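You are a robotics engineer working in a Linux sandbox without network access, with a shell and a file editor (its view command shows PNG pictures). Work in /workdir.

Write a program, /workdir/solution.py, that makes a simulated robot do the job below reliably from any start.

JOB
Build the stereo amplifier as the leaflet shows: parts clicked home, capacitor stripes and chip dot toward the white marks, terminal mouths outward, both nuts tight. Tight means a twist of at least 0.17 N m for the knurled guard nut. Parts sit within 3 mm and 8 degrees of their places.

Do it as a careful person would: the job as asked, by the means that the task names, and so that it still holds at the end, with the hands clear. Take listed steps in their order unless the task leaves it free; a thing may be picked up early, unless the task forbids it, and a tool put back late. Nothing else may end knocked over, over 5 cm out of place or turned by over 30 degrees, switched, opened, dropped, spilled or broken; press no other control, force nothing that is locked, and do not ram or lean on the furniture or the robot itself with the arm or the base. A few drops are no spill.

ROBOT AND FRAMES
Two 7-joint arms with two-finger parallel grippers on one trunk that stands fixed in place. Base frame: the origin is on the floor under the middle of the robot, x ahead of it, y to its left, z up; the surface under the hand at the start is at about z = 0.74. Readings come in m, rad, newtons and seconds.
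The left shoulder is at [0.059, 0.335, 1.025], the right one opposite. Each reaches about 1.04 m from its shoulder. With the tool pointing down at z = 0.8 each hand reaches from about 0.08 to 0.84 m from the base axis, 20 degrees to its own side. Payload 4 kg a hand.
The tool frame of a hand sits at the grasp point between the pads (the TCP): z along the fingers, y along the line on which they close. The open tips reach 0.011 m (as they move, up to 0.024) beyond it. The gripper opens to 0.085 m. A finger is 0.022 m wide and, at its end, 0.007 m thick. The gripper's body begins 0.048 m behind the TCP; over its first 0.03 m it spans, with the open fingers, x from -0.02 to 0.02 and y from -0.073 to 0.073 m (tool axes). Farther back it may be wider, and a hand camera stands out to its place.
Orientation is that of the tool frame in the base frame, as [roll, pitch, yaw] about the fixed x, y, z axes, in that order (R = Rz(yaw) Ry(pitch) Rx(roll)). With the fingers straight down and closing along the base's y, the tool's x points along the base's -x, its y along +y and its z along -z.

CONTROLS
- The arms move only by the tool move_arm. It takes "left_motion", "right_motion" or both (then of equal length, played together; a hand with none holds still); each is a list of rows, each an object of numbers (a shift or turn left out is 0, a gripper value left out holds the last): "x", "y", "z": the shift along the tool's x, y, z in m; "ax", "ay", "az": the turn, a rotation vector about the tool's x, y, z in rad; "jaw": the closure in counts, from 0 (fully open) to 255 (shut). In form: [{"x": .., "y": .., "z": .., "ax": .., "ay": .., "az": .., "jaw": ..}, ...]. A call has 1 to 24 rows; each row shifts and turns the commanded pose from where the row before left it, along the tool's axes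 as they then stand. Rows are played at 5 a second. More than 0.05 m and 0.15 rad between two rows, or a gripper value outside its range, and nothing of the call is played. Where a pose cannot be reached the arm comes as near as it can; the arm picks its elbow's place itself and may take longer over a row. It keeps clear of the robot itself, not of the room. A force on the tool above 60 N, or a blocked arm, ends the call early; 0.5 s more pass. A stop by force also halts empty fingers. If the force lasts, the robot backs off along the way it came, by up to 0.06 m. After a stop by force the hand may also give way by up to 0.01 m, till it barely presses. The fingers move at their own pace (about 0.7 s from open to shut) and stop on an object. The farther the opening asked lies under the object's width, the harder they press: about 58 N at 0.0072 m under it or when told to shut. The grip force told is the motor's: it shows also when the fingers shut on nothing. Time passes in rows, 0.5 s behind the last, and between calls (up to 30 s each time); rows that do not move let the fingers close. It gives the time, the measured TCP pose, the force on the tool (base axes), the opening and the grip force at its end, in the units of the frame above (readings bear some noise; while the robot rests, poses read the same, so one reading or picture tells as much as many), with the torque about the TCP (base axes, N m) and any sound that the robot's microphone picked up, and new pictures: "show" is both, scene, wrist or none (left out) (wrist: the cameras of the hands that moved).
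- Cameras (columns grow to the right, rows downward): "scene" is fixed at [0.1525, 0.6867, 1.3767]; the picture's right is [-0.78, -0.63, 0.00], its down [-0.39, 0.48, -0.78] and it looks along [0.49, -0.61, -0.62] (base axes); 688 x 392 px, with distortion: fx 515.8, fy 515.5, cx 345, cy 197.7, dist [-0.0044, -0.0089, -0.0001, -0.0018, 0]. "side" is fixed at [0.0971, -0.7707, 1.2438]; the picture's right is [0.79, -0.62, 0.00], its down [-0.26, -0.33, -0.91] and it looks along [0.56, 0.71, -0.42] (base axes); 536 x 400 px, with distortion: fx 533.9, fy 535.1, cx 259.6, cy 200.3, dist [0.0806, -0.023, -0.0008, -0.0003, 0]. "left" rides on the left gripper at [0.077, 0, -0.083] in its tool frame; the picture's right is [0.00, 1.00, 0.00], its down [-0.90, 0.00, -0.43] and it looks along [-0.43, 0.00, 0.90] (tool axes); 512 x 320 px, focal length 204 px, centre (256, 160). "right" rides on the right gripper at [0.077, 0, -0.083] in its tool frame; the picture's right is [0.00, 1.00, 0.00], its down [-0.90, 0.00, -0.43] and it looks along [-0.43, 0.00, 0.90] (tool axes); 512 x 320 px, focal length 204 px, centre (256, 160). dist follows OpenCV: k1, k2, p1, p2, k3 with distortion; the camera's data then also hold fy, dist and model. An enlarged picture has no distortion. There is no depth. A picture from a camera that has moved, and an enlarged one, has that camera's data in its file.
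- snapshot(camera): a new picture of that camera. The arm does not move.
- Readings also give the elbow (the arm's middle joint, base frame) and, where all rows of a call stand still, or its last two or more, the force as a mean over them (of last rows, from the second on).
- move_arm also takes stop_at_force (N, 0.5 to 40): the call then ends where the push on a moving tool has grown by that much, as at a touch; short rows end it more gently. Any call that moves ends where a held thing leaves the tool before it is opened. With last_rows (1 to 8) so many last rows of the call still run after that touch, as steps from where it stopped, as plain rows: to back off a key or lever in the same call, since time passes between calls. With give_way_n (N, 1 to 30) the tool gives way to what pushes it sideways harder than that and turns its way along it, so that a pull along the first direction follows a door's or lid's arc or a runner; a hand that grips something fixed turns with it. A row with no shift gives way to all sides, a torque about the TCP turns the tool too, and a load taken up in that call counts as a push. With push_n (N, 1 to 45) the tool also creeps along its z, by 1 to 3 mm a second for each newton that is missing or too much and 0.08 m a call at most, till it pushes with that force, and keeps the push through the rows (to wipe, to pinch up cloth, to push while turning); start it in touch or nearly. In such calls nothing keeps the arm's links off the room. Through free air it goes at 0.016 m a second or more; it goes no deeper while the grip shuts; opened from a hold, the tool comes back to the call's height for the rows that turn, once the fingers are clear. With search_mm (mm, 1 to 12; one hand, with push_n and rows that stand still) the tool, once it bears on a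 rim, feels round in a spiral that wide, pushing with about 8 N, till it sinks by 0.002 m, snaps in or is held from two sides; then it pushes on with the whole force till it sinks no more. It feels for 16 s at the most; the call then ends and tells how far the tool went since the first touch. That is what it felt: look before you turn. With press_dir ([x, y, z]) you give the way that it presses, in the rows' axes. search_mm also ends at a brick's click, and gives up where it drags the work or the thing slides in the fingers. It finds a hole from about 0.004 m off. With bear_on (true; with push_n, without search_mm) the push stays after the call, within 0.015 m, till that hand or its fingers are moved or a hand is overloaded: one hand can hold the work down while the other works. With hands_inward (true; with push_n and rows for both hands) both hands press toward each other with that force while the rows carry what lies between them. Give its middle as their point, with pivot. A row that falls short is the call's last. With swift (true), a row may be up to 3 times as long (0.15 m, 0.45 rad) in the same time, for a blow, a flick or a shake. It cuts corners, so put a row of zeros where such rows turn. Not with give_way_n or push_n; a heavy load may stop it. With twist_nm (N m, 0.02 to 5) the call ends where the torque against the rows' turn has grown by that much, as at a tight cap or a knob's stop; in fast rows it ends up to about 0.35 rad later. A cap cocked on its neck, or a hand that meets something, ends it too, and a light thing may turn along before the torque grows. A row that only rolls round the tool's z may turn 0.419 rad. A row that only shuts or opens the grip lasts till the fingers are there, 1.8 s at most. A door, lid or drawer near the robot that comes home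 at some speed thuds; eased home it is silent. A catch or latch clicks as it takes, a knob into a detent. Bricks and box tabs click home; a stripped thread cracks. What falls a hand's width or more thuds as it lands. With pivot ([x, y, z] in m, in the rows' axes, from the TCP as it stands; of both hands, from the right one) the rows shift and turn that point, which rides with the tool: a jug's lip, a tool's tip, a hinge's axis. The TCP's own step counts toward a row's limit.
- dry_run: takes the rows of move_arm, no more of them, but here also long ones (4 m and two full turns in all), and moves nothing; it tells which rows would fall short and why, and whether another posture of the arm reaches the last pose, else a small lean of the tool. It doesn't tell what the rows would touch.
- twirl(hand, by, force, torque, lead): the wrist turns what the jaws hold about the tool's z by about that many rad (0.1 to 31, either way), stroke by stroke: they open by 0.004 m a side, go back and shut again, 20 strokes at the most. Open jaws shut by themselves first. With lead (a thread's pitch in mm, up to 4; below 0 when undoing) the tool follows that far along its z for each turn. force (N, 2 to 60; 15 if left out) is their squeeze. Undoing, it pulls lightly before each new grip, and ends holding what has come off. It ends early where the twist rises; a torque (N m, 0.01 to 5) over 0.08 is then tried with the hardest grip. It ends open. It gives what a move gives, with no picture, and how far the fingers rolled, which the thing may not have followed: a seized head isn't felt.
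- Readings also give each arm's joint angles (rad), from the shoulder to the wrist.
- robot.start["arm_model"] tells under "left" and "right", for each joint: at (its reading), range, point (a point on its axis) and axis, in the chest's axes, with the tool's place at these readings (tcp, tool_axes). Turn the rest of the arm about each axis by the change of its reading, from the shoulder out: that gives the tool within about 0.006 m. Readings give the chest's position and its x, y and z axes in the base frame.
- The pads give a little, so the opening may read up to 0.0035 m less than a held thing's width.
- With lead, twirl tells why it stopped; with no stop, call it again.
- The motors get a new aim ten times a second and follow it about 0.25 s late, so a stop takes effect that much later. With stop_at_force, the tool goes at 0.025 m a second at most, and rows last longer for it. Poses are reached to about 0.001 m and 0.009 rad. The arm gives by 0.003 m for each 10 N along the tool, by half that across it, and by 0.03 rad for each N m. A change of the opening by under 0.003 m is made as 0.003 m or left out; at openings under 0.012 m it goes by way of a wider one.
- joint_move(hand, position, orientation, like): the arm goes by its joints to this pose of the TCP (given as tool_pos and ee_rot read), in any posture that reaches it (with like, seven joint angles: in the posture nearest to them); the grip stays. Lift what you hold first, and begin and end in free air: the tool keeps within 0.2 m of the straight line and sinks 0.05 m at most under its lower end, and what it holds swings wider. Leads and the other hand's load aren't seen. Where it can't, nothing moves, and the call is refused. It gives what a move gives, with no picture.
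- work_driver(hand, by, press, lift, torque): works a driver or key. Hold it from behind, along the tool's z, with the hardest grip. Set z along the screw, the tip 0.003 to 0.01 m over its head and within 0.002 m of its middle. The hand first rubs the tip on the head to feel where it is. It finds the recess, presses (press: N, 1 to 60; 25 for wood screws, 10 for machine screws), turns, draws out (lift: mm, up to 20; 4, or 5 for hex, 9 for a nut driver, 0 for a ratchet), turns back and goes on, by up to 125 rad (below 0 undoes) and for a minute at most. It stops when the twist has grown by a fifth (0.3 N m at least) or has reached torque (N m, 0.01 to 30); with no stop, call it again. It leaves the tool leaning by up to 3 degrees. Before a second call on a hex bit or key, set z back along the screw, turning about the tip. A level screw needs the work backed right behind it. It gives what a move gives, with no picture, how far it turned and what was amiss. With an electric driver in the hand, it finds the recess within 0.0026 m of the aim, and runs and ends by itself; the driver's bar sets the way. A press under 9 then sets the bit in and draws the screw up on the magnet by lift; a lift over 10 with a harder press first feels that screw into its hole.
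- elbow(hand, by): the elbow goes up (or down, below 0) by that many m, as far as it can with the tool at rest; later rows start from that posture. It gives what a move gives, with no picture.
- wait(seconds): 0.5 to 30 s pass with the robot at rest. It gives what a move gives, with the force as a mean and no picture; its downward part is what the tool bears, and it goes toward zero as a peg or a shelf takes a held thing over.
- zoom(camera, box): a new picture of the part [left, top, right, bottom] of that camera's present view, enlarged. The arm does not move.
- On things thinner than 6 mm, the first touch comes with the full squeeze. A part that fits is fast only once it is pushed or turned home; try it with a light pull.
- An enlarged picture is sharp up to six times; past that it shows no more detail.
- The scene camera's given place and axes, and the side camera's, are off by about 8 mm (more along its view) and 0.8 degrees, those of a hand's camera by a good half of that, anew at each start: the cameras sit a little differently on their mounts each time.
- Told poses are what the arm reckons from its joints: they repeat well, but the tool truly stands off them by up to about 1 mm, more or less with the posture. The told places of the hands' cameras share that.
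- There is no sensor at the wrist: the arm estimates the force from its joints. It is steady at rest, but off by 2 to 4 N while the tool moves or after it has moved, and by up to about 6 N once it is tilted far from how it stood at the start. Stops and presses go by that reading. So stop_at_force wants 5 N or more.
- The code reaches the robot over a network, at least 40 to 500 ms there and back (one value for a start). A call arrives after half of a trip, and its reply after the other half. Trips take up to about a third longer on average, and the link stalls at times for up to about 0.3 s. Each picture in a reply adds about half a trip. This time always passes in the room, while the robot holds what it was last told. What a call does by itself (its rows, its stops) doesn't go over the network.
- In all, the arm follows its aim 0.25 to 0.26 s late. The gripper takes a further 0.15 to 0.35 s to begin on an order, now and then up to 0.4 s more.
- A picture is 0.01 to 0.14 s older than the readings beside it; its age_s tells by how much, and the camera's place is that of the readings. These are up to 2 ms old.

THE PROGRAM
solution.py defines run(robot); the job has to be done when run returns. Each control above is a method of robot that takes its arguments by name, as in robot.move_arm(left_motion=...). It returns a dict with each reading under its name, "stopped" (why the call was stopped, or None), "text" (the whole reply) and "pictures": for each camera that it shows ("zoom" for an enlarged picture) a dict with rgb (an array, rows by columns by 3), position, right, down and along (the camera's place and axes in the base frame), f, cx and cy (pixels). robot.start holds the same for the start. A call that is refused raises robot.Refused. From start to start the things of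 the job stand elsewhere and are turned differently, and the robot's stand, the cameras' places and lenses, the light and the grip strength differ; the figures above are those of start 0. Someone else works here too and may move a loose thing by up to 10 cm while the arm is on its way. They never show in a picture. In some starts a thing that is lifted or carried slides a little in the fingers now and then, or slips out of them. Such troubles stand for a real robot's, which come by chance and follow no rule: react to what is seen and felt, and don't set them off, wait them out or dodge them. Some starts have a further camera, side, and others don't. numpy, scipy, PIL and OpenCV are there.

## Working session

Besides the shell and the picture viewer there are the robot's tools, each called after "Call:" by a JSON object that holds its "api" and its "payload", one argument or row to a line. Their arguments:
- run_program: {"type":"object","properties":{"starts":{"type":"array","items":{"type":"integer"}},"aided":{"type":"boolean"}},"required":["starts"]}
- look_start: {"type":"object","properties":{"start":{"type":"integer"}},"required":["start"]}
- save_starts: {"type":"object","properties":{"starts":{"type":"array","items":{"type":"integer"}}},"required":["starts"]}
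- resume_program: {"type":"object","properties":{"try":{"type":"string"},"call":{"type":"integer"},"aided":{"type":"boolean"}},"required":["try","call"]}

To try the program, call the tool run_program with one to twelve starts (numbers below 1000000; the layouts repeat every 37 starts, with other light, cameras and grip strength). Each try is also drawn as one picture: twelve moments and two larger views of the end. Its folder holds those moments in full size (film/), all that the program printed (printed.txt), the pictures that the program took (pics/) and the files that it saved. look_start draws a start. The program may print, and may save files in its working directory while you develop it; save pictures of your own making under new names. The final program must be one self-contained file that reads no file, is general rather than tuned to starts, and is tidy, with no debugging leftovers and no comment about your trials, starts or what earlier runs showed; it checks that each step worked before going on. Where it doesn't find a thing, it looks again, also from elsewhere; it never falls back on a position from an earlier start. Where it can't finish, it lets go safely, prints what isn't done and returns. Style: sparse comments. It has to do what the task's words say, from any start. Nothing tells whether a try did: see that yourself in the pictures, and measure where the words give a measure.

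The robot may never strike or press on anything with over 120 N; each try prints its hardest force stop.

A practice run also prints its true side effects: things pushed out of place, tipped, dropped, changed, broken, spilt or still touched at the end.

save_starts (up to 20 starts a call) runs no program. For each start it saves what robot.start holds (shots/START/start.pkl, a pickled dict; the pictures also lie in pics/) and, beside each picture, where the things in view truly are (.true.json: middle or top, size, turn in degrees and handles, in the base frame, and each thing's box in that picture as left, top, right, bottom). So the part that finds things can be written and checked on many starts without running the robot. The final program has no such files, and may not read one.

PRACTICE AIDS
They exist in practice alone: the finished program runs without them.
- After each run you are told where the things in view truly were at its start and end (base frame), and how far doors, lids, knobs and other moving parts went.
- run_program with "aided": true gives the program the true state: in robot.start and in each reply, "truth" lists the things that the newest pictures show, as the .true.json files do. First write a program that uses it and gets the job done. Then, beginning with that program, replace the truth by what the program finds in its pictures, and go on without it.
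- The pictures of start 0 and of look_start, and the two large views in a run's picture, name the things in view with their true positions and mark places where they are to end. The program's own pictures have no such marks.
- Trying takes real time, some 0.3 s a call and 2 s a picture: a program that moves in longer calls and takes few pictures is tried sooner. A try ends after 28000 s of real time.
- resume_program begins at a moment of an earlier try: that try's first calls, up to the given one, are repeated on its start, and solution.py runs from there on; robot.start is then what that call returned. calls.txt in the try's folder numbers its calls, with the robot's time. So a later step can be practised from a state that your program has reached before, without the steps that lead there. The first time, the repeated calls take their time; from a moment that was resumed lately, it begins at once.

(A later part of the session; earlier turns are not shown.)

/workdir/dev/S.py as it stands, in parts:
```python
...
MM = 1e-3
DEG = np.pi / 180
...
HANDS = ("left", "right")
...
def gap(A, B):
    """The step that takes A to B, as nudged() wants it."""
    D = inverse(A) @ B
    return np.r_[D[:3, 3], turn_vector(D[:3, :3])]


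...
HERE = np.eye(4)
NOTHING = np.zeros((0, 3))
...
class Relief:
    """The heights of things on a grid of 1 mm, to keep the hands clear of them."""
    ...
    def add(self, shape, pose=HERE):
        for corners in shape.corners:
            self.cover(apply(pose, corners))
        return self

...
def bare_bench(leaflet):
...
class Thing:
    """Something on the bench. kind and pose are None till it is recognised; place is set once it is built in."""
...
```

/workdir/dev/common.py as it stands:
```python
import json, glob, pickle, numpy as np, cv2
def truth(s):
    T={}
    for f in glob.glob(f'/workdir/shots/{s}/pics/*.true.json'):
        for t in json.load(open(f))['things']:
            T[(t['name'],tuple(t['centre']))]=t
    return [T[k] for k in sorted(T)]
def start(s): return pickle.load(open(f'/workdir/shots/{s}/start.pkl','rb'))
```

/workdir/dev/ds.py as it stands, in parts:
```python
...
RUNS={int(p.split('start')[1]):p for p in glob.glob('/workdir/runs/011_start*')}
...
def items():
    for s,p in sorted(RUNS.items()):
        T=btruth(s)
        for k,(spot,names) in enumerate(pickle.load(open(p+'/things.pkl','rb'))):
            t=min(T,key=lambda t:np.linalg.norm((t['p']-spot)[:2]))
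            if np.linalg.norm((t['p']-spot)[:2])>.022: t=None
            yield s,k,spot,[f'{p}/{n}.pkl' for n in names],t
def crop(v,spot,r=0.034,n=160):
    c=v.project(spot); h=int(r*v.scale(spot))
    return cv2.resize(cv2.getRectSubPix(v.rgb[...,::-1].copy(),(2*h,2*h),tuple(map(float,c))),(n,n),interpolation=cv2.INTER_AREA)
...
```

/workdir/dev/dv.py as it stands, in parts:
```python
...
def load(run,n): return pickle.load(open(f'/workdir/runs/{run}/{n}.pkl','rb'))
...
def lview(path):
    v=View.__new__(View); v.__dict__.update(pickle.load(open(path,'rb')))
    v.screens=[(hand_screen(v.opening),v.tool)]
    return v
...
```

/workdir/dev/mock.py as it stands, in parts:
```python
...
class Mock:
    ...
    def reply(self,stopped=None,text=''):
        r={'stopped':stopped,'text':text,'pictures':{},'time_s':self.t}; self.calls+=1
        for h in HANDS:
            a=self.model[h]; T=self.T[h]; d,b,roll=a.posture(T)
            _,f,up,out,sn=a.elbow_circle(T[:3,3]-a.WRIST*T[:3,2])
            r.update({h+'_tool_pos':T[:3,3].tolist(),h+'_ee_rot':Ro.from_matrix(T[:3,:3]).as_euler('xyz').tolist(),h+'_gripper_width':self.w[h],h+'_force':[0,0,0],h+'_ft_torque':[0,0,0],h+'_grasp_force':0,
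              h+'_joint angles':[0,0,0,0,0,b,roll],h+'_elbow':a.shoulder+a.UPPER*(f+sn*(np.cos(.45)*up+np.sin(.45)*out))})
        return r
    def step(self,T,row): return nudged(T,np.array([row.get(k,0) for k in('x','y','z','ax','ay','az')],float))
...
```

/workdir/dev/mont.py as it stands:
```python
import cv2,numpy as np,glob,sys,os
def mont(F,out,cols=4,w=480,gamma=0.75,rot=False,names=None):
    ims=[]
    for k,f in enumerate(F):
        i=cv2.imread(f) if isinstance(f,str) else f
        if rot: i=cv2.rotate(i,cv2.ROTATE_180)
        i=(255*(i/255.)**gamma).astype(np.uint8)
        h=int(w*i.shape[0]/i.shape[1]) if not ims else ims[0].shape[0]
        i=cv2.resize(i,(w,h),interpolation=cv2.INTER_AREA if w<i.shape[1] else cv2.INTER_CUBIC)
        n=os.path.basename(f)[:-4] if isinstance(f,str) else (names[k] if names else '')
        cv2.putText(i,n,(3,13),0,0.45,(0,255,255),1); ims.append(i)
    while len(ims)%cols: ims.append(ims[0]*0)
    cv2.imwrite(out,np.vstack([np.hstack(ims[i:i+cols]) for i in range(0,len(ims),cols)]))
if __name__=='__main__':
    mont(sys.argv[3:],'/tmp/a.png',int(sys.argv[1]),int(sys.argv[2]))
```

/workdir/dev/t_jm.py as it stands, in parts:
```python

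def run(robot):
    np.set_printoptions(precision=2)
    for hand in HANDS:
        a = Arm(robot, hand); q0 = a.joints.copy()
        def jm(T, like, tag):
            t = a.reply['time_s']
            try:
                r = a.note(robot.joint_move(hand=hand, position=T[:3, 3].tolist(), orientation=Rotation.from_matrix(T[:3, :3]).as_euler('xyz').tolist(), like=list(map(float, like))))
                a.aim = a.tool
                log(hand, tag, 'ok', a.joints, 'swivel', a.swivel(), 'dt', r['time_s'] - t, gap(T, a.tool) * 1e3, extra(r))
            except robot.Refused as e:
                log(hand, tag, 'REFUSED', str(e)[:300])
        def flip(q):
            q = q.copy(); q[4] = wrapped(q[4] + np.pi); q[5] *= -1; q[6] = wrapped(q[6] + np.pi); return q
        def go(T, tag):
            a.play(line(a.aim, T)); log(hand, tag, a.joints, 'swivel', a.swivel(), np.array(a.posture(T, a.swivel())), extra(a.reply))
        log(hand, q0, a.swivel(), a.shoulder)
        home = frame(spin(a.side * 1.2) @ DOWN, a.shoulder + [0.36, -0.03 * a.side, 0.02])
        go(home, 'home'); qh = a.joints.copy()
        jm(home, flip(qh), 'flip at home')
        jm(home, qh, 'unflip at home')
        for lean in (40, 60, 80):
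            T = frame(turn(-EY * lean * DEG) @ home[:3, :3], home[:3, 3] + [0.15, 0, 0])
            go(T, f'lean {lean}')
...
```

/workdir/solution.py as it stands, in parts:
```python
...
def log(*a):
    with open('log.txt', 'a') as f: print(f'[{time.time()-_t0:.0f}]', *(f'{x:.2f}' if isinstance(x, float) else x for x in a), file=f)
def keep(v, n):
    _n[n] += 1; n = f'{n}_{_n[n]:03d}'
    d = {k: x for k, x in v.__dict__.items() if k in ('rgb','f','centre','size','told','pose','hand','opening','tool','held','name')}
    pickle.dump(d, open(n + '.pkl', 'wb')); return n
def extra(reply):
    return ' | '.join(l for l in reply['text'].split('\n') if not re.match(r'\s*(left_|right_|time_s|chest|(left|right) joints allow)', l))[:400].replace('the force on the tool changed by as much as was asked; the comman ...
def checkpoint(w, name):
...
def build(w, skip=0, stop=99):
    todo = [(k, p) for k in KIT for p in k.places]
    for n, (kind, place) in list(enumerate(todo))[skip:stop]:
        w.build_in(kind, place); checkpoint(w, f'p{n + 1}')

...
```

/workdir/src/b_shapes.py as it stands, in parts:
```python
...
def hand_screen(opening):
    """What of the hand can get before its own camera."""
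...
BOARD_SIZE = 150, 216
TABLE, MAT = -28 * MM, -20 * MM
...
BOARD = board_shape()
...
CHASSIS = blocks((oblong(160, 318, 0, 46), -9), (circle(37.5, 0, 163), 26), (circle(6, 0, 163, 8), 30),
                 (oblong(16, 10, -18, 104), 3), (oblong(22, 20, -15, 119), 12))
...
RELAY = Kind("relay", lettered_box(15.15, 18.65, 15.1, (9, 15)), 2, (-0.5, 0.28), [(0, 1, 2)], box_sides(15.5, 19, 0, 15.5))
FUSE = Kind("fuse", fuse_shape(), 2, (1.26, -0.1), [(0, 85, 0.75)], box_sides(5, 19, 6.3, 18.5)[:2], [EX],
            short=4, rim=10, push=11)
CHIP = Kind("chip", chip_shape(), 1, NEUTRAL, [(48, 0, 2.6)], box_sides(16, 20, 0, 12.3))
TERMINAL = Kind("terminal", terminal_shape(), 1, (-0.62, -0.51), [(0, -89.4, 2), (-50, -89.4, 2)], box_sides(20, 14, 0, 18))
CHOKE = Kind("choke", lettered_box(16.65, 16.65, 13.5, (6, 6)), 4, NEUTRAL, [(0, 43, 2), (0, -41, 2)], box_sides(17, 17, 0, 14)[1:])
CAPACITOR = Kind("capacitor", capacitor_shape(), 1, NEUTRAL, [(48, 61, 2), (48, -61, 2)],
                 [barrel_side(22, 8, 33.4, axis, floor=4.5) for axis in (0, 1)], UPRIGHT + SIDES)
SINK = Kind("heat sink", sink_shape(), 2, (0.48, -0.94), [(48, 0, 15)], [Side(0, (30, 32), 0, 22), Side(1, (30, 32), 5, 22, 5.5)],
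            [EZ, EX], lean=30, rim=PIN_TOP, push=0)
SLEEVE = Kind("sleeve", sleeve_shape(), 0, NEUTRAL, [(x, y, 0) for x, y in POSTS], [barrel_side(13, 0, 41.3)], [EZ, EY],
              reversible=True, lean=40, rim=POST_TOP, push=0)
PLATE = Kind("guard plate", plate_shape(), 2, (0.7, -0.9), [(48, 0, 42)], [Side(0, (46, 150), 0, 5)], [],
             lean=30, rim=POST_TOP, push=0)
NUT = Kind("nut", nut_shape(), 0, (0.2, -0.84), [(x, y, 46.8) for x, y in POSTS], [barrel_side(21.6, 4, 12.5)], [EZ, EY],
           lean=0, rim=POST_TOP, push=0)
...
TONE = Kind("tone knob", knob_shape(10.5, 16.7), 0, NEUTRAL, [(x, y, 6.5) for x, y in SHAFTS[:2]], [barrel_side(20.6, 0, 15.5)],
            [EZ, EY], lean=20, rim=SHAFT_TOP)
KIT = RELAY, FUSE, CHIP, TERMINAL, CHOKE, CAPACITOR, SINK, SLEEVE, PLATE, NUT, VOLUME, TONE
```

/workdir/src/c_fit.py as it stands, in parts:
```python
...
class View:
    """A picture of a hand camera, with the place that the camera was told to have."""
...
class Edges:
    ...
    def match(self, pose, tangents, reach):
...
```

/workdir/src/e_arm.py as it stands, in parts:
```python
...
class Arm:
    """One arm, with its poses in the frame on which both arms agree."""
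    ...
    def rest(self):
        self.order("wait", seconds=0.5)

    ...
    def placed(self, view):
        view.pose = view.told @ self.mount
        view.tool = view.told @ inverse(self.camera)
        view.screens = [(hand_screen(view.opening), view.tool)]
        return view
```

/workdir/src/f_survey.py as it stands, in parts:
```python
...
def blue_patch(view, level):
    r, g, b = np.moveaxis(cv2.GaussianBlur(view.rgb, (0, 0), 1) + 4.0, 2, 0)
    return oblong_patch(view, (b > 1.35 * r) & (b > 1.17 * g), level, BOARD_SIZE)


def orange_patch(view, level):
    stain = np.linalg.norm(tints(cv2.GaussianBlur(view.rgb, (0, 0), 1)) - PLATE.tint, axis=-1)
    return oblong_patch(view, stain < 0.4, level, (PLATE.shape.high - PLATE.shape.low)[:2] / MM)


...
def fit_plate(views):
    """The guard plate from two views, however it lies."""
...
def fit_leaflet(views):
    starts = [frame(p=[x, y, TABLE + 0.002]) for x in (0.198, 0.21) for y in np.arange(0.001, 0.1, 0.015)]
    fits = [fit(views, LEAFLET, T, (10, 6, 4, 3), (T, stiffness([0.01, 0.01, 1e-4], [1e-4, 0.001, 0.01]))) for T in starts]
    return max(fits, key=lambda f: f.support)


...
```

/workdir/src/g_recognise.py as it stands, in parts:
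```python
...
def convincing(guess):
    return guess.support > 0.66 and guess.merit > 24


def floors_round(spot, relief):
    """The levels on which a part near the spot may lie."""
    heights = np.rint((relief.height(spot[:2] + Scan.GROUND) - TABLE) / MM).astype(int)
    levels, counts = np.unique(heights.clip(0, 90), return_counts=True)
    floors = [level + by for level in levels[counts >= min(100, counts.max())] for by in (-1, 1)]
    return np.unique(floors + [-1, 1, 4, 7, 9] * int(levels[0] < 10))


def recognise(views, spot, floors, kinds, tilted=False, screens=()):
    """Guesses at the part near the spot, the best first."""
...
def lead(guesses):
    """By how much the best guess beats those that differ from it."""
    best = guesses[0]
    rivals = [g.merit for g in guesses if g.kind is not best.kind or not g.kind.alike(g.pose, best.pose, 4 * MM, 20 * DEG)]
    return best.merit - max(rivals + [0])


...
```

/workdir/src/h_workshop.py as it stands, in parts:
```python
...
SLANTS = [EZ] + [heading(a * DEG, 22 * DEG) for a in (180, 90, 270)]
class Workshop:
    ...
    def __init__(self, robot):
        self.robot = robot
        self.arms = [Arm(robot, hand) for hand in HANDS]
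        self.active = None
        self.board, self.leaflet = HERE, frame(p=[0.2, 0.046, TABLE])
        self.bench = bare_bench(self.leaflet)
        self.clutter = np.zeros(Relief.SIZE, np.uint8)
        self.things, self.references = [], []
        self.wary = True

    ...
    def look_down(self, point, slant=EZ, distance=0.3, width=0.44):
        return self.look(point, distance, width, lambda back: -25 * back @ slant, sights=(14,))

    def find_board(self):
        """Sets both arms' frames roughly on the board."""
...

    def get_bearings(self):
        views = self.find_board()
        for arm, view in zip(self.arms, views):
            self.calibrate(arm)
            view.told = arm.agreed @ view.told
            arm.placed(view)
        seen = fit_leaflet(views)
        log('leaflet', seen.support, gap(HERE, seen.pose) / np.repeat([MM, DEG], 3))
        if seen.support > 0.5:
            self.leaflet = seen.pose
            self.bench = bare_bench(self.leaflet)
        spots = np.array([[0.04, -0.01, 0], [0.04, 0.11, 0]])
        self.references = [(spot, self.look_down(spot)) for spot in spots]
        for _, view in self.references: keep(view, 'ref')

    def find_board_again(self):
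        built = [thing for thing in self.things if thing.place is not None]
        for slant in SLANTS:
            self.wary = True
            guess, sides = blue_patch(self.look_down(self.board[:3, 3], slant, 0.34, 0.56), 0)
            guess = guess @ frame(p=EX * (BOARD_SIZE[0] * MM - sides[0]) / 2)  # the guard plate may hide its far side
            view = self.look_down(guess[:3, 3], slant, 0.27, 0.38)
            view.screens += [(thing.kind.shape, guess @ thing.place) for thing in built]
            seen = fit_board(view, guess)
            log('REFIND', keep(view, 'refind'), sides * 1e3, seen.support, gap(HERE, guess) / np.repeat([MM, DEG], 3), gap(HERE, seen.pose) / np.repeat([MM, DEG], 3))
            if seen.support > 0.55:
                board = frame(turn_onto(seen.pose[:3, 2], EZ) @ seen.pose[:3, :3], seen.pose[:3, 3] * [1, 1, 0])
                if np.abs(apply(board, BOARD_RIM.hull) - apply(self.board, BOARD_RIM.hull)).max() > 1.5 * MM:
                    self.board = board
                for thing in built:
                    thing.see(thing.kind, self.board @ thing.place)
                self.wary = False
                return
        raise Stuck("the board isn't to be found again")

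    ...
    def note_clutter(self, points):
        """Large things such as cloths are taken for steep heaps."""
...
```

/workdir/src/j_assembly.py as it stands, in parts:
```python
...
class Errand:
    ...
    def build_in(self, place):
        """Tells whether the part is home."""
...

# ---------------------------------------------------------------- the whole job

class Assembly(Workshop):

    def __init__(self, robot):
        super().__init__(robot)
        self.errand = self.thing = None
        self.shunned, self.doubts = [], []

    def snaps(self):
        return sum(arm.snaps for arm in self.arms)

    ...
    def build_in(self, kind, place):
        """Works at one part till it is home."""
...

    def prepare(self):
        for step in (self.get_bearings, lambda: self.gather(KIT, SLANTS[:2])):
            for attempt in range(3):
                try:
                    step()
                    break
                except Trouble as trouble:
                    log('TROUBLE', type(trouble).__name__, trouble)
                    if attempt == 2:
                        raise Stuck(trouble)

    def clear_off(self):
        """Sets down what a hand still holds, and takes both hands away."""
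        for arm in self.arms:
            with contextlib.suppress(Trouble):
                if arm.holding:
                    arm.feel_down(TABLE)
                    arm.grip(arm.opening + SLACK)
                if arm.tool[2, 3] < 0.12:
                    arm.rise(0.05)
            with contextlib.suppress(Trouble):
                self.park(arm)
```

```bash
cd /workdir; python3 - <<'E'
import re
p='src/h_workshop.py'; s=open(p).read()
old=s[s.index("    def get_bearings(self):"):s.index("    def find_board_again(self):")]
new='''    def note_fixtures(self, views):
        """Finds the leaflet in the first views, and keeps pictures of the bare chassis."""
        seen = fit_leaflet(views)
        log('leaflet', seen.support, gap(HERE, seen.pose) / np.repeat([MM, DEG], 3))
        if seen.support > 0.5:
            self.leaflet = seen.pose
            self.bench = bare_bench(self.leaflet)
        spots = np.array([[0.04, -0.01, 0], [0.04, 0.11, 0]])
        self.references = [(spot, self.look_down(spot)) for spot in spots]
        for _, view in self.references: keep(view, 'ref')

'''
s=s.replace(old,new)
open(p,'w').write(s)
p='src/j_assembly.py'; s=open(p).read()
old=s[s.index("    def prepare(self):"):s.index("    def clear_off(self):")]
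new='''    def prepare(self):
        views = self.find_board()
        for arm, view in zip(self.arms, views):
            persist(self.calibrate, arm)
            view.told = arm.agreed @ view.told
            arm.placed(view)
        persist(self.note_fixtures, views)
        persist(self.gather, KIT, SLANTS[:2])

'''
s=s.replace(old,new)
s=s.replace('''# ---------------------------------------------------------------- the whole job

''','''# ---------------------------------------------------------------- the whole job

def persist(step, *arguments):
    for _ in range(2):
        with contextlib.suppress(Trouble):
            return step(*arguments)
        log('TROUBLE in', step.__name__)
    return step(*arguments)


''')
s+='''

def run(robot):
    assembly = Assembly(robot)
    steps = [(kind, place) for kind in KIT for place in kind.places]
    try:
        assembly.prepare()
        while steps:
            assembly.build_in(*steps[0])
            steps.pop(0)
    except (Stuck, Trouble, robot.Refused) as reason:
        print(f"Stopped: {reason}. Not put in:", ", ".join(kind.name for kind, _ in steps))
    for doubt in assembly.doubts:
        print("Not done for sure:", doubt)
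    assembly.clear_off()
'''
open(p,'w').write(s)
E
cat > dev/t_log.py <<'E'


import pickle, time, collections, traceback, resource
np.set_printoptions(precision=1, suppress=True, linewidth=220)
_n = collections.Counter(); _t0 = time.time(); _calls = [0]
def log(*a):
    with open('log.txt', 'a') as f: print(f'[{time.time()-_t0:.0f}]', *(f'{x:.2f}' if isinstance(x, float) else x for x in a), file=f)
def _vd(v): return {k: x for k, x in v.__dict__.items() if k in ('rgb','f','centre','size','told','pose','hand','opening','tool','held','name')}
def keep(v, n):
    _n[n] += 1; n = f'{n}_{_n[n]:03d}'
    pickle.dump(_vd(v), open(n + '.pkl', 'wb')); return n
def extra(reply):
    return ' | '.join(l for l in reply['text'].split('\n') if not re.match(r'\s*(left_|right_|time_s|chest|(left|right) joints allow)', l))[:400].replace('the force on the tool changed by as much as was asked; the commanded pose now lies on the row\'s line, as far along as the tool got', 'touch')
def checkpoint(w, name):
    d = dict(things=[{**t.__dict__, 'kind': t.kind.name} for t in w.things if t.kind], leaflet=w.leaflet, board=w.board, clutter=np.packbits(w.clutter), active=w.active.hand,
             references=[(s, _vd(v)) for s, v in w.references] if name == 'p0' else None,
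             arms=[{k: v for k, v in a.__dict__.items() if k not in ('robot', 'reply')} for a in w.arms])
    pickle.dump(d, open(name + '.ck', 'wb')); log('CKPT', name, 'time', w.active.reply['time_s'], 'cpu', time.process_time(), 'MB', resource.getrusage(0).ru_maxrss // 1024)
def restore(robot, path):
    d = pickle.load(open(path, 'rb')); w = Assembly.__new__(Assembly); w.robot = robot; w.arms = []
    for s in d['arms']:
        a = Arm.__new__(Arm); a.__dict__.update(s); a.robot = robot; w.arms.append(a)
    w.active = w.arms[HANDS.index(d['active'])]; w.leaflet = d['leaflet']; w.board = d['board']; w.bench = bare_bench(w.leaflet); w.wary = False
    w.clutter = np.unpackbits(d['clutter'])[:Relief.SIZE.prod()].reshape(Relief.SIZE); w.note_clutter(NOTHING)
    w.things, w.references, w.shunned, w.doubts, w.errand, w.thing = [], [], [], [], None, None
    for s, vd in pickle.load(open(re.sub(r'p\d+\.ck', 'p0.ck', path), 'rb'))['references']:
        v = View.__new__(View); v.__dict__.update(vd); v.screens = [(hand_screen(v.opening), v.tool)]; w.references.append((s, v))
    for s in d['things']:
        t = Thing(None); t.__dict__.update(s); t.kind = [k for k in KIT if k.name == s['kind']][0]; w.things.append(t)
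    for a in w.arms: a.rest()
    return w
def build(w, skip=0, stop=99):
    todo = [(k, p) for k in KIT for p in k.places]
    for n, (kind, place) in list(enumerate(todo))[skip:stop]:
        w.build_in(kind, place); checkpoint(w, f'p{n + 1}')
def finish(w):
    log('DOUBTS', w.doubts); print('doubts', w.doubts); w.clear_off(); log('END')
E
cat > dev/t_exp.py <<'E'

def run(robot):
    w = Assembly(robot)
    try:
        w.prepare(); checkpoint(w, 'p0')
        build(w)
    except Exception:
        log('CRASH', traceback.format_exc()); print(traceback.format_exc()[-200:])
    finish(w)
E
cd dev; python3 build.py t_log.py t_exp.py; python3 lint.py; cat dv.py ds.py evalrec.py evalsv.py evalplan.py; sed -n 1,200p mock.py | head -150
```

```text
unused globals ['_calls', 'restore', 'run']
unused methods []
unused attrs []
long lines [922, 1002, 1494, 1519, 1571, 1635, 1671, 1879, 1911, 1934, 1967, 2046, 2128, 2220, 2221, 2226, 2228, 2231, 2236] lines 2259
from S import *
import pickle,glob
def load(run,n): return pickle.load(open(f'/workdir/runs/{run}/{n}.pkl','rb'))
def draw(view,items,scale=2,crop=None,gamma=1):
    im=cv2.resize((255*(view.rgb[...,::-1]/255.)**gamma).astype(np.uint8),None,fx=scale,fy=scale,interpolation=cv2.INTER_CUBIC)
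    for k,(shape,pose) in enumerate(items):
        e=Edges(view,shape,pose,0.6*MM)
        if not len(e.points): continue
        for p,s in zip(view.project(apply(pose,e.points)),e.support(pose)):
            cv2.circle(im,tuple(int(x) for x in np.round(((p+.5)*scale-.5)*8)),6,(0,255,0) if s>.4 else (0,0,255),-1,cv2.LINE_AA,3)
    if crop is not None:
        c=((view.project(crop[0])+.5)*scale).astype(int); r=int(crop[1]*view.scale(crop[0])*scale)
        im=cv2.getRectSubPix(im,(2*r,2*r),tuple(map(float,c)))
    return im
def fit_params(make,p0,groups,free,iters=(1.5,1.0,0.7,0.5,0.4,0.4),sig=2.0):
    """groups: list of [views,pose]; joint GN on params and poses"""
    p={k:v+(0.0137*(1+i%3) if k in free else 0) for i,(k,v) in enumerate(p0.items())}
    for reach in iters:
        sh=make(p); alt={}
        for k in free:
            for d in (1e-3,-1e-3):
                a=make({**p,k:p[k]+d})
                if len(a.edge)==len(sh.edge): alt[k]=(a.edge-sh.edge)/d; break
        for k in free: alt.setdefault(k,0*sh.edge)
        n=len(free); A=np.eye(n)/sig**2; b=np.zeros(n); keep=[]
        for G in groups:
            G[1]=fit(G[0],sh,G[1],(reach,),prior=G[2] if len(G)>2 else None).pose
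            H=np.zeros((6+n,6+n)); g=np.zeros(6+n); H[:6,:6]+=stiffness(2*MM,.15)
            if len(G)>2: H[:6,:6]+=G[2][1]
            for v in G[0]:
                e=Edges(v,sh,G[1],reach*MM)
                if not len(e.points): continue
                J=e.rates(G[1]); J=np.c_[J,np.stack([(J[:,:3]*alt[k][e.index]).sum(1) for k in free],1)]
                w=e.weights(e.misses(G[1]),reach*MM*.5); H+=J.T@(J*w[:,None]); g+=J.T@(w*e.misses(G[1]))
            K=np.linalg.solve(H[:6,:6],np.c_[H[:6,6:],g[:6]])
            A+=H[6:,6:]-H[6:,:6]@K[:,:-1]; b+=g[6:]-H[6:,:6]@K[:,-1]; keep.append(K)
        d=np.linalg.solve(A,b)
        for k,x in zip(free,d): p[k]+=x
        for G,K in zip(groups,keep): G[1]=nudged(G[1],K[:,-1]-K[:,:-1]@d)
    sd=np.sqrt(np.diag(np.linalg.inv(A)))
    print(' '.join(f'{k}={p[k]:.2f}'+(f'(±{s:.2f})' if s>.05 else '') for k,s in zip(free,sd)))
    return p
def lview(path):
    v=View.__new__(View); v.__dict__.update(pickle.load(open(path,'rb')))
    v.screens=[(hand_screen(v.opening),v.tool)]
    return v
def mosaic(views,x0,x1,y0,y1,z=0.742,s=1400):
    j,i=np.meshgrid(np.arange(int((y1-y0)*s)),np.arange(int((x1-x0)*s)))
    X=np.stack([x1-(i+.5)/s,y1-(j+.5)/s,0*i+z],-1); out=np.zeros(X.shape,np.uint8); best=np.full(i.shape,9.)
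    for v in views:
        p=v.project(X); ok=((p>0)&(p<v.size-1)).all(-1); d=np.linalg.norm(X[...,:2]-v.pose[:2,3],axis=-1); ok&=d<best
        out[ok]=sample(v.rgb,p)[ok]; best[ok]=d[ok]
    return out[...,::-1]
from dv import *
from common import truth
from mont import mont
import os
RUNS={int(p.split('start')[1]):p for p in glob.glob('/workdir/runs/011_start*')}
def btruth(s):
    T=truth(s%37); c=[t for t in T if 'chassis' in t['name']][0]['centre']; o=np.array([c[0],c[1]-.046,.768])
    out=[]
    for t in T:
        p=np.array(t['centre'])-o
        if any(q['name']==t['name'] and np.linalg.norm(q['p']-p)<.004 for q in out): continue
        out.append({**t,'p':p})
    return out
def items():
    for s,p in sorted(RUNS.items()):
        T=btruth(s)
        for k,(spot,names) in enumerate(pickle.load(open(p+'/things.pkl','rb'))):
            t=min(T,key=lambda t:np.linalg.norm((t['p']-spot)[:2]))
            if np.linalg.norm((t['p']-spot)[:2])>.022: t=None
            yield s,k,spot,[f'{p}/{n}.pkl' for n in names],t
def crop(v,spot,r=0.034,n=160):
    c=v.project(spot); h=int(r*v.scale(spot))
    return cv2.resize(cv2.getRectSubPix(v.rgb[...,::-1].copy(),(2*h,2*h),tuple(map(float,c))),(n,n),interpolation=cv2.INTER_AREA)
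if __name__=='__main__':
    import collections
    print(collections.Counter(t and t['name'] for *_,t in items()))
    print(btruth(2)[:3])
from ds import *
import time,sys
from multiprocessing import Pool
np.set_printoptions(precision=2,suppress=True,linewidth=200)
NAME={'sleeve':SLEEVE,'sink':SINK,'chip':CHIP,'relay':RELAY,'fuse':FUSE,'capacitor':CAPACITOR,'choke':CHOKE,'block':TERMINAL,'knob':TONE,'nut':NUT}
LOOSE=[k for k in KIT if k is not PLATE]
cv2.setNumThreads(1)
def job(a):
    s,k,spot,F,t=a; vs=[lview(f) for f in F]; out={}
    for n in (1,2,3):
        t0=time.process_time(); G=recognise(vs[:n],spot,LOOSE)
        if G: g=G[0]; out[n]=(g.kind.name,g.pose,g.support,g.merit,lead(G),time.process_time()-t0)
    return s,k,spot,t,out
if __name__=='__main__':
    R=Pool(2).map(job,list(items()),4); pickle.dump(R,open('/tmp/rec.pkl','wb'))
from dv import *
from common import *
from mont import mont
import sys,os,types
tiles=[];names=[]
for run in sys.argv[1:]:
    run=os.path.basename(run.rstrip('/')); s=int(run.split('start')[1])%37
    vs=[lview(f) for f in sorted(glob.glob(f'/workdir/runs/{run}/sv_*.pkl'))]
    w=Workshop.__new__(Workshop); w.things=[]; w.clutter=np.zeros(Relief.SIZE,np.uint8)
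    w.leaflet=load(run,'frames')[0] if os.path.exists(f'/workdir/runs/{run}/frames.pkl') else fit_leaflet(vs).pose
    w.bench=bare_bench(w.leaflet)
    pl=Thing(np.zeros(3)); pl.kind=types.SimpleNamespace(shape=SHAPES['guard plate']); pl.pose=frame(p=[.135,.046,-.008]); w.things.append(pl)
    for v in vs: w.note_patches(v)
    T=truth(s); c=[t for t in T if 'chassis' in t['name']][0]['centre']; b=np.array([c[0],c[1]-.046,.768])
    used=set(); miss=[]; err=[]
    for t in T:
        if 'chassis' in t['name'] or 'plate' in t['name']: continue
        d=[np.linalg.norm((x.spot-(t['centre']-b))[:2]) for x in w.things]; k=int(np.argmin(d))
        if d[k]>.02: miss.append((t['name'],(t['centre']-b).round(3)))
        else:
            used.add(k); err.append(d[k])
            if w.things[k].doubt>2: miss.append((t['name'],'weak'))
    print(run,len(vs),'things',len(w.things)-1,'maxerr',round(max(err)*1e3),'miss',miss)
    for k,x in enumerate(w.things):
        if k and k not in used:
            v=x.glimpse; im=v.rgb[...,::-1].copy(); cv2.polylines(im,[v.project(np.c_[x.outline,np.full(len(x.outline),MAT+.004)]).astype(np.int32)],True,(0,0,255))
            tiles.append(cv2.getRectSubPix(cv2.copyMakeBorder(im,60,60,60,60,cv2.BORDER_CONSTANT),(100,100),tuple(map(float,v.project(x.spot)+60)))); names.append(f'{s} {x.spot[1]*1e3:.0f} {x.doubt:.1f}')
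mont(tiles,'/tmp/a.png',14,130,.8,names=names)
from evalrec import *
from common import start
KN={k.name:k for k in KIT}
def scene(s):
    class Rb: pass
    rb=Rb(); rb.start=start(s); w=Workshop(rb); leaf,ag=pickle.load(open(RUNS[s]+'/frames.pkl','rb'))
    for a,g in zip(w.arms,ag): a.agree(g)
    w.leaflet=leaf; w.bench=bare_bench(leaf); w.surveyed=True
    for r in sorted([r for r in pickle.load(open('poses.pkl','rb')) if r[0]==s and r[4]>.64 and r[5]>24],key=lambda r:-r[5]):
        if all(np.linalg.norm(r[3][:3,3]-q.pose[:3,3])>.01 for q in w.things): w.things.append(Thing(None).see(KN[r[2]],r[3]))
    t=Thing(None).see(PLATE,frame(p=[.1354,.046,-.0075])); w.things.append(t)
    return w
def job(s):
    w=scene(s); out=[]; t0=time.process_time()
    for kind in KIT:
        for place in kind.places:
            c=[t for t in w.things if t.kind is kind and t.place is None]
            if not c: continue
            t=c[0]; txt=kind.name[:4]
            for n in range(4):
                try: m,last=plan(w.arms,kind,t.true_pose,place,w.relief([t]))
                except Trouble: txt+=' FAIL'; last=True; break
                a,b=m.start@m.hold,m.end@m.hold
                sg=lambda T:np.sign(T[2,0])*angle(T[:3,2],-EZ)/DEG
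                txt+=' %s%.0f>%.0f(%.1f)'%(m.arm.hand[0].upper(),sg(a),sg(b),m.cost)
                t.see(kind,m.end)
                if last: break
            t.place=place; t.pose=place; t.error=0; out.append(txt)
    return f'{s} [{time.process_time()-t0:.0f}s] '+' | '.join(out)
if __name__=='__main__':
    for r in Pool(2).map(job,[int(a) for a in sys.argv[1:]] or sorted(RUNS),1): print(r)
"""Offline kinematic stand-in, only for catching logic errors."""
import sys, importlib.util, os
from common import *
from scipy.spatial.transform import Rotation as Ro
spec=importlib.util.spec_from_file_location('sol','/workdir/solution.py'); S=importlib.util.module_from_spec(spec); sys.modules['sol']=S; spec.loader.exec_module(S)
globals().update({k:v for k,v in vars(S).items() if not k.startswith('__') and k not in('start','truth','run')})
COL={'blue':(70,140,200),'lettered blue':(120,165,205),'red':(205,55,50),'black':(45,45,47),'grey':(120,122,122),'lettered grey':(100,102,102),'white':(225,220,205),'pale':(170,170,160),
 'green':(80,175,95),'silver':(160,160,160),'gold':(200,150,50),'orange':(215,105,40),'hole':(30,30,30),'mat':(135,170,140),'pcb':(20,70,160),'table':(160,155,145),'pad':(150,150,150)}
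NAME={'sleeve':'sleeve','sink':'heat sink','plate':'guard plate','chip':'chip','relay':'relay','fuse':'fuse','capacitor':'capacitor','choke':'choke','block':'terminal','knob':'tone knob','nut':'nut'}
class Mock:
    class Refused(Exception): pass
    def __init__(self,s):
        self.rng=np.random.default_rng(s); st=start(s); self.st=st; self.calls=0; self.pics=0; self.t=0
        T=truth(s); c=[t for t in T if 'chassis' in t['name']][0]['centre']; self.B=frame(p=[c[0],c[1]-.046,.768])
        self.parts=[]; self.leaf=frame(p=[.204,.046+self.rng.uniform(-.03,.03),TABLE+.002]); bench=bare_bench(self.leaf)
        for t in T:
            n=NAME.get(t['name'].split()[-1])
            if not n: continue
            if 'volume' in t['name']: n='volume knob'
            tilt=t['tilt']*DEG; R=turn(EY*tilt) if n=='fuse' else turn(-EX*tilt)
            if n=='capacitor': R=R@spin(self.rng.integers(2)*np.pi)
            R=spin((t['yaw']+90)*DEG)@R
            p=np.array(t['centre'])-self.B[:3,3]-R@SHAPES[n].middle
            if any(q[0]==n and np.linalg.norm(q[1][:3,3]-p)<.005 for q in self.parts): continue
            self.parts.append([n,frame(R,p)])
        for n,k in (('nut',2),('tone knob',2),('volume knob',1),('sleeve',2),('terminal',2),('choke',2),('capacitor',2),('relay',1),('chip',1),('fuse',1),('heat sink',1)):
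            while sum(q[0]==n for q in self.parts)<k:
                p=np.array([self.rng.uniform(-.2,.25),self.rng.uniform(-.4,-.15),0]); z=bench.height(p,16)
                if z<-.019 and abs(z-bench.height(p+[.016,.016,0]))+abs(z-bench.height(p-[.016,.016,0]))<1e-4 and all(np.linalg.norm(q[1][:2,3]-p[:2])>.05 for q in self.parts):
                    p[2]=z; self.parts.append([n,frame(p=p)])
        self.T={h:frame(Ro.from_euler('xyz',st[h+'_ee_rot']).as_matrix(),st[h+'_tool_pos']) for h in HANDS}
        self.w={h:.0853 for h in HANDS}; self.held={h:None for h in HANDS}
        self.start=dict(st); self.model={h:Arm(self,h) for h in HANDS}
        self.X={h:nudged(HERE,np.r_[self.rng.normal(0,2e-3,3),self.rng.normal(0,.004,3)]) for h in HANDS}
    def reply(self,stopped=None,text=''):
        r={'stopped':stopped,'text':text,'pictures':{},'time_s':self.t}; self.calls+=1
        for h in HANDS:
            a=self.model[h]; T=self.T[h]; d,b,roll=a.posture(T)
            _,f,up,out,sn=a.elbow_circle(T[:3,3]-a.WRIST*T[:3,2])
            r.update({h+'_tool_pos':T[:3,3].tolist(),h+'_ee_rot':Ro.from_matrix(T[:3,:3]).as_euler('xyz').tolist(),h+'_gripper_width':self.w[h],h+'_force':[0,0,0],h+'_ft_torque':[0,0,0],h+'_grasp_force':0,
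              h+'_joint angles':[0,0,0,0,0,b,roll],h+'_elbow':a.shoulder+a.UPPER*(f+sn*(np.cos(.45)*up+np.sin(.45)*out))})
        return r
    def step(self,T,row): return nudged(T,np.array([row.get(k,0) for k in('x','y','z','ax','ay','az')],float))
    def ok(self,h,A,B):
        a=self.model[h]; d,b,r=a.posture(B); return .33<d<.733 and b<2.08 and abs(r)<3.05 and (abs(r-a.posture(A)[2])<2.5)
    def dry_run(self,**kw):
        for h in HANDS:
            T=self.T[h]
            for row in kw.get(h+'_motion',[]):
                N=self.step(T,row)
                if not self.ok(h,T,N): return {'text':'would fall short'}
                T=N
        return {'text':'every row is in reach'}
    def move_arm(self,**kw):
        for h in HANDS:
            rows=kw.get(h+'_motion',[]); assert len(rows)<=24
            for row in rows:
                v=np.array([row.get(k,0) for k in('x','y','z','ax','ay','az')])
                assert np.linalg.norm(v[:3])<=.05 and np.linalg.norm(v[3:])<=.15,row
                N=self.step(self.T[h],row); self.t+=.2
                if not self.ok(h,self.T[h],N): return self.reply(None,'out of reach')
                stop=self.advance(h,N,kw)
                if stop: return self.reply(stop,stop)
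                if 'jaw' in row: self.jaw(h,np.interp(row['jaw'],[0,100,170,200,230,255],[.0853,.0525,.0285,.0184,.0088,0]))
            if rows and 'push_n' in kw: return self.push(h,kw)
        self.t+=.5
        return self.reply()
    def advance(self,h,N,kw): self.T[h]=N
    def jaw(self,h,w): self.w[h]=w
    def wait(self,seconds): self.t+=seconds; return self.reply()
    def elbow(self,hand,by): return self.reply()
    def snapshot(self,camera): return {'pictures':{camera:self.render(camera,[0,0,512,320])}}
    def zoom(self,camera,box): return {'pictures':{'zoom':self.render(camera,box)}}
    def render(self,h,box):
        self.pics+=1; a=self.model[h]; told=self.T[h]@a.camera; k=512/(box[2]-box[0]); C=inverse(told@self.X[h])
        f=a.f*k; c=(a.centre-box[:2])*k; im=np.full((640,1024,3),COL['table'],np.uint8)
        def poly(P,col):
            P=np.vstack([q for p,n in zip(P,np.roll(P,-1,0)) for q in ([p] if p[2]>.02 else [])+([p+(n-p)*(.02-p[2])/(n[2]-p[2])] if (p[2]>.02)!=(n[2]>.02) else [])] or [np.zeros((0,3))])
            if len(P)>2: cv2.fillConvexPoly(im,np.rint(np.clip((c+f*P[:,:2]/P[:,2:])*2-.5,-2e4,2e4)*16).astype(np.int32),tuple(map(float,col)),cv2.LINE_8,4)
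        def faces(shape,T,ren={}):
            M=C@T; out=[]
            for P,n,paint in shape.faces:
                Q=apply(M,P)
                if (M[:3,:3]@n)@Q[0]<0: out.append([np.linalg.norm(Q.mean(0)),Q,np.array(COL[ren.get(paint,paint)])*(.62+.38*(T[:3,:3]@n)@unit(np.array([.3,.2,1]))),P,n,[]])
            for o,ax,lv,n,paint in shape.marks:
                for F in out:
                    if F[4]@n>.99 and abs(F[3][0][ax]-lv)<1e-3: F[5].append((apply(M,np.insert(o,ax,lv,axis=1)),np.array(COL[paint])*F[2].sum()/np.sum(COL[ren.get(shape.faces[0][2],shape.faces[0][2])]).clip(1)))
            return out
        def paint(L):
            for F in L:
                poly(F[1],F[2])
                for Q,col in F[5]: poly(Q,col)
        paint(faces(MAT_SHAPE,self.B)); paint(faces(LEAFLET,self.B@self.leaf)); fx=faces(FIXTURES,self.B); bd=faces(BOARD,self.B,{'blue':'pcb'})
        big=lambda F:np.ptp(F[3],axis=0).max()>.14
        paint([F for F in fx if big(F)]); paint([F for F in bd if big(F)])
        L=[F for F in fx+bd if not big(F)]
        for part in self.parts: L+=faces(SHAPES[part[0]],self.pose_of(part))
        paint(sorted(L,key=lambda F:-F[0]))
        hs=hand_screen(self.w[h]); hs.faces=hs.faces[:12]; paint(sorted(faces(hs,self.T[h]),key=lambda F:-F[0]))
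        for o,ax,lv,n,_ in pad_shape(self.w[h]).marks: poly(apply(C@self.T[h],np.insert(o,ax,lv,axis=1)),COL['pad'])
        im=cv2.GaussianBlur(cv2.resize(im,(512,320),interpolation=cv2.INTER_AREA),(0,0),.7)
        im=np.clip(im+self.rng.normal(0,1.5,im.shape),0,255).astype(np.uint8)
        return dict(rgb=im,position=told[:3,3],right=told[:3,0],down=told[:3,1],along=told[:3,2],f=f,cx=c[0],cy=c[1])
    def pose_of(self,part):
        for h in HANDS:
            if self.held[h] and self.held[h][0] is part: return self.T[h]@self.held[h][1]
        return self.B@part[1]
if __name__=='__main__':
    import time
    os.makedirs('/tmp/mock',exist_ok=True); os.chdir('/tmp/mock')
    for s in map(int,sys.argv[1:]):
        os.system('rm -f /tmp/mock/*'); m=Mock(s); t=time.time(); S.run(m); print(s,'calls',m.calls,'pics',m.pics,'robot s',round(m.t),'cpu',round(time.time()-t))
```

```bash
cd /workdir/dev; ls ../runs; ls ../runs/012_start8 | sed 's/_[0-9]*\.pkl//' | sort | uniq -c; cat > q.py <<'E'
from dv import *
from common import start
import time,os
np.set_printoptions(precision=1,suppress=True,linewidth=200)
# blue patch at all starts
bad=0
for s in range(37):
    st=start(s); out=[]
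    for h in HANDS:
        v=View(st['pictures'][h],h,.085); p,sides=blue_patch(v,.74-TABLE); out.append(np.abs(sides/MM-BOARD_SIZE).max())
    if min(out)>25: print('blue',s,out)
# orange patches in survey views
for run in sorted(glob.glob('../runs/011_start*')):
    best=[]
    for f in sorted(glob.glob(run+'/sv_*.pkl')):
        v=lview(f); p,sides=orange_patch(v,-.004)
        if sides[1]>.1: best.append((sides[1],sides*1e3,p[:3,3]*1e3,v))
    best.sort(key=lambda b:-b[0]); print(run[-11:],[(b[1],b[2][:2]) for b in best[:2]],end=' ')
    if len(best)>1:
        t=time.time(); f=fit_plate([b[3] for b in best[:2]]); print(round(f.support,2),gap(HERE,f.pose)/np.repeat([MM,DEG],3),round(time.time()-t,1))
    else: print()
E
python3 q.py
```

```text
003_start0
004_start0
005_start10
005_start8
006_start10
007_start3
007_start36
008_start22
008_start3
008_start36
009_start22
010_start10
010_start22
010_start5
011_start10
011_start14
011_start2
011_start21
011_start25
011_start26
011_start27
011_start34
011_start4
011_start5
011_start6
011_start9
012_start8
013_start8
014_start0
      1 cal_left_0
      1 cal_left_1
      1 cal_left_2
      1 cal_left_3
      1 cal_right_0
      1 cal_right_1
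      1 cal_right_2
      1 cal_right_3
      1 calls.txt
      1 capa0.ck
      1 capa1.ck
      1 chip0.ck
      1 chok0.ck
      1 chok1.ck
     59 close
      1 film
      1 film.png
      1 fin_left
      1 fin_right
      1 found.ck
      1 frames.pkl
      1 fuse0.ck
      1 guar0.ck
      1 heat0.ck
      9 hover
      1 log.txt
      1 nut0.ck
      1 nut1.ck
      1 pics
      1 plate
      1 printed.txt
      1 rela0.ck
      1 seated
     16 sight
      1 slee0.ck
      1 slee1.ck
      1 solution.py
      2 stage
     16 sv
      1 term0.ck
      1 term1.ck
      1 tone0.ck
      1 tone1.ck
      1 volu0.ck
011_start10 [(array([ 48.9, 216.3]), array([135.8,  45.8])), (array([ 48. , 149.1]), array([135.6,  12.2]))] 0.93 [135.5  45.6  -7.1   0.1  -3.9  -0. ] 0.1
011_start14 [(array([ 49.6, 218.4]), array([135.,  46.])), (array([ 47.7, 117.6]), array([136.7,  94.6]))] 0.78 [135.5  45.2  -4.8  -1.2  -0.2  -0.1] 0.1
/011_start2 [(array([ 48. , 217.3]), array([136.7,  45.5])), (array([ 47.6, 133.2]), array([134.8,   3.7]))] 0.85 [134.6  44.2  -5.9   1.3   1.2  -0.1] 0.1
011_start21 [(array([ 47.7, 218.5]), array([135.9,  45.2])), (array([ 48.2, 140.3]), array([136.3,   7.5]))] 0.95 [135.3  45.7  -7.    0.1  -0.3  -0. ] 0.1
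011_start25 [(array([ 49.3, 218.1]), array([136.1,  44.4])), (array([ 47.1, 152.4]), array([135.6,  14.3]))] 0.76 [135.8  43.5  -6.    0.2   1.8  -0. ] 0.1
011_start26 [(array([ 50.1, 217.8]), array([136.7,  46.1])), (array([ 48.4, 216.7]), array([134.6,  45.9]))] 0.91 [135.   46.   -5.2   0.8  -0.1   0. ] 0.1
011_start27 [(array([ 47.6, 151.8]), array([135.1,  13.6]))] 
011_start34 [(array([ 48. , 217.5]), array([134.5,  46.5])), (array([ 48.3, 178. ]), array([138. ,  26.3]))] 0.8 [135.   46.5  -5.6   0.5  -0.1  -0. ] 0.1
/011_start4 [(array([ 49. , 186.7]), array([137.1,  30.9])), (array([ 47.5, 115.9]), array([134.8,  96.9]))] 0.76 [134.7  46.3  -4.4   0.2  -2.3   0. ] 0.1
/011_start5 [(array([ 47. , 217.3]), array([136. ,  45.7])), (array([ 47. , 138.1]), array([135.7,  85.1]))] 0.94 [134.9  46.1  -6.4  -0.8  -0.5   0. ] 0.1
/011_start6 [(array([ 47.1, 217.6]), array([136.6,  46. ])), (array([ 48.1, 143. ]), array([136. ,  83.3]))] 0.87 [135.4  47.9  -6.1  -0.9  -0.2   0.1] 0.1
/011_start9 [(array([ 47.3, 217.7]), array([135.9,  45. ])), (array([ 47.2, 139. ]), array([136.,   7.]))] 0.92 [135.2  45.3  -7.    0.4  -0.5  -0. ] 0.1
```

```bash
cd /workdir/dev; cat > evalrec.py <<'E'
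from ds import *
import time,sys
from multiprocessing import Pool
np.set_printoptions(precision=1,suppress=True,linewidth=200)
NAME={'sleeve':SLEEVE,'sink':SINK,'chip':CHIP,'relay':RELAY,'fuse':FUSE,'capacitor':CAPACITOR,'choke':CHOKE,'block':TERMINAL,'knob':TONE,'nut':NUT}
LOOSE=[k for k in KIT if k is not PLATE]
cv2.setNumThreads(1)
@functools.lru_cache(2)
def rel(s): return bare_bench(pickle.load(open(RUNS[s]+'/frames.pkl','rb'))[0]).add(CHASSIS).add(BOARD)
def job(a):
    s,k,spot,F,t=a; vs=[lview(f) for f in F]; out={}; fl=floors_round(spot,rel(s)); sc=[(BOARD,HERE),(CHASSIS,HERE)]
    for n in (2,):
        t0=time.process_time(); G=recognise(vs[:n],spot,fl,LOOSE,False,sc)
        if not(G and convincing(G[0])): G=sorted(G+recognise(vs[:n],spot,fl,LOOSE,True,sc),key=lambda g:-g.merit)
        if G: g=G[0]; out[n]=(g.kind.name,g.pose,g.support,g.merit,lead(G),time.process_time()-t0)
    return s,k,spot,t,out,fl
if __name__=='__main__':
    R=Pool(2).map(job,list(items()),4); pickle.dump(R,open('/tmp/rec.pkl','wb')); ok=0
    for s,k,spot,t,out,fl in R:
        o=out.get(2); want=t and NAME.get(t['name'].split()[-1])
        good=o and o[2]>.66 and o[3]>24 and o[4]>15
        if want and good and o[0]==want.name: ok+=1
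        elif want or (good and o[0] not in('nut','tone knob','volume knob')): print(s,k,spot*1e3,t and t['name'],o and (o[0],np.array(o[2:])*[100,1,1,1]),fl)
    print(ok)
E
time python3 evalrec.py
```

```text
2 2 [252.5 349.2 -16. ] None ('capacitor', array([80. , 77.7, 36.5,  0.9])) [-1  1  4  7  9]
2 6 [ 16.1 442.9 -16. ] output choke ('choke', array([77. , 56.4,  6. ,  0.8])) [-1  1  4  7  9]
2 7 [-15.1 470.1 -16. ] None ('capacitor', array([77.6, 86.7, 68.5,  1. ])) [-1  1  4  7  9]
4 7 [132.8 474.4 -16. ] blade fuse ('fuse', array([47.7, -9.2, -9.2,  3.9])) [-1  1  4  7  9]
9 3 [-25.6 427.6 -16. ] None ('heat sink', array([ 81.8, 149.2, 149.2,   2.1])) [-1  1  4  7  9]
27 7 [ 35.1 276.2 -16. ] blade fuse ('sleeve', array([ 42.1, -22.2, -22.2,   3.9])) [-1  1  4  7  9]
168
real	4m34.462s
user	8m58.572s
sys	0m1.204s
```

```bash
cd /workdir/dev; cat mont.py; cat > q.py <<'E'
from ds import *
T=[]
for s,k,spot,F,t in items():
    if (s,k) in((4,7),(27,7),(2,6)):
        print(s,k,spot,t)
        T+=[crop(lview(f),spot,.05,260) for f in F]
mont(T,'/tmp/a.png',3,260,.8)
E
python3 q.py
```

```text
import cv2,numpy as np,glob,sys,os
def mont(F,out,cols=4,w=480,gamma=0.75,rot=False,names=None):
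    ims=[]
    for k,f in enumerate(F):
        i=cv2.imread(f) if isinstance(f,str) else f
        if rot: i=cv2.rotate(i,cv2.ROTATE_180)
        i=(255*(i/255.)**gamma).astype(np.uint8)
        h=int(w*i.shape[0]/i.shape[1]) if not ims else ims[0].shape[0]
        i=cv2.resize(i,(w,h),interpolation=cv2.INTER_AREA if w<i.shape[1] else cv2.INTER_CUBIC)
        n=os.path.basename(f)[:-4] if isinstance(f,str) else (names[k] if names else '')
        cv2.putText(i,n,(3,13),0,0.45,(0,255,255),1); ims.append(i)
    while len(ims)%cols: ims.append(ims[0]*0)
    cv2.imwrite(out,np.vstack([np.hstack(ims[i:i+cols]) for i in range(0,len(ims),cols)]))
if __name__=='__main__':
    mont(sys.argv[3:],'/tmp/a.png',int(sys.argv[1]),int(sys.argv[2]))
2 6 [ 0.01607134  0.44285734 -0.016     ] {'name': 'output choke', 'centre': [0.586, 0.344, 0.748], 'size': [0.017, 0.017, 0.014], 'yaw': -96.0, 'tilt': 90, 'foot_top_z': [0.74, 0.757], 'box': [329, 148, 341, 160], 'p': array([ 0.015,  0.44 , -0.02 ])}
4 7 [ 0.13282434  0.47439536 -0.016     ] {'name': 'blade fuse', 'centre': [0.753, 0.377, 0.743], 'size': [0.019, 0.005, 0.019], 'yaw': -173.0, 'tilt': 90, 'foot_top_z': [0.74, 0.745], 'p': array([ 0.132,  0.473, -0.025])}
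27 7 [ 0.03513639  0.27622283 -0.016     ] {'name': 'blade fuse', 'centre': [0.606, 0.28, 0.751], 'size': [0.019, 0.005, 0.019], 'yaw': 18.0, 'tilt': 90, 'foot_top_z': [0.748, 0.753], 'box': [264, 159, 275, 168], 'p': array([ 0.035,  0.276, -0.017])}
```

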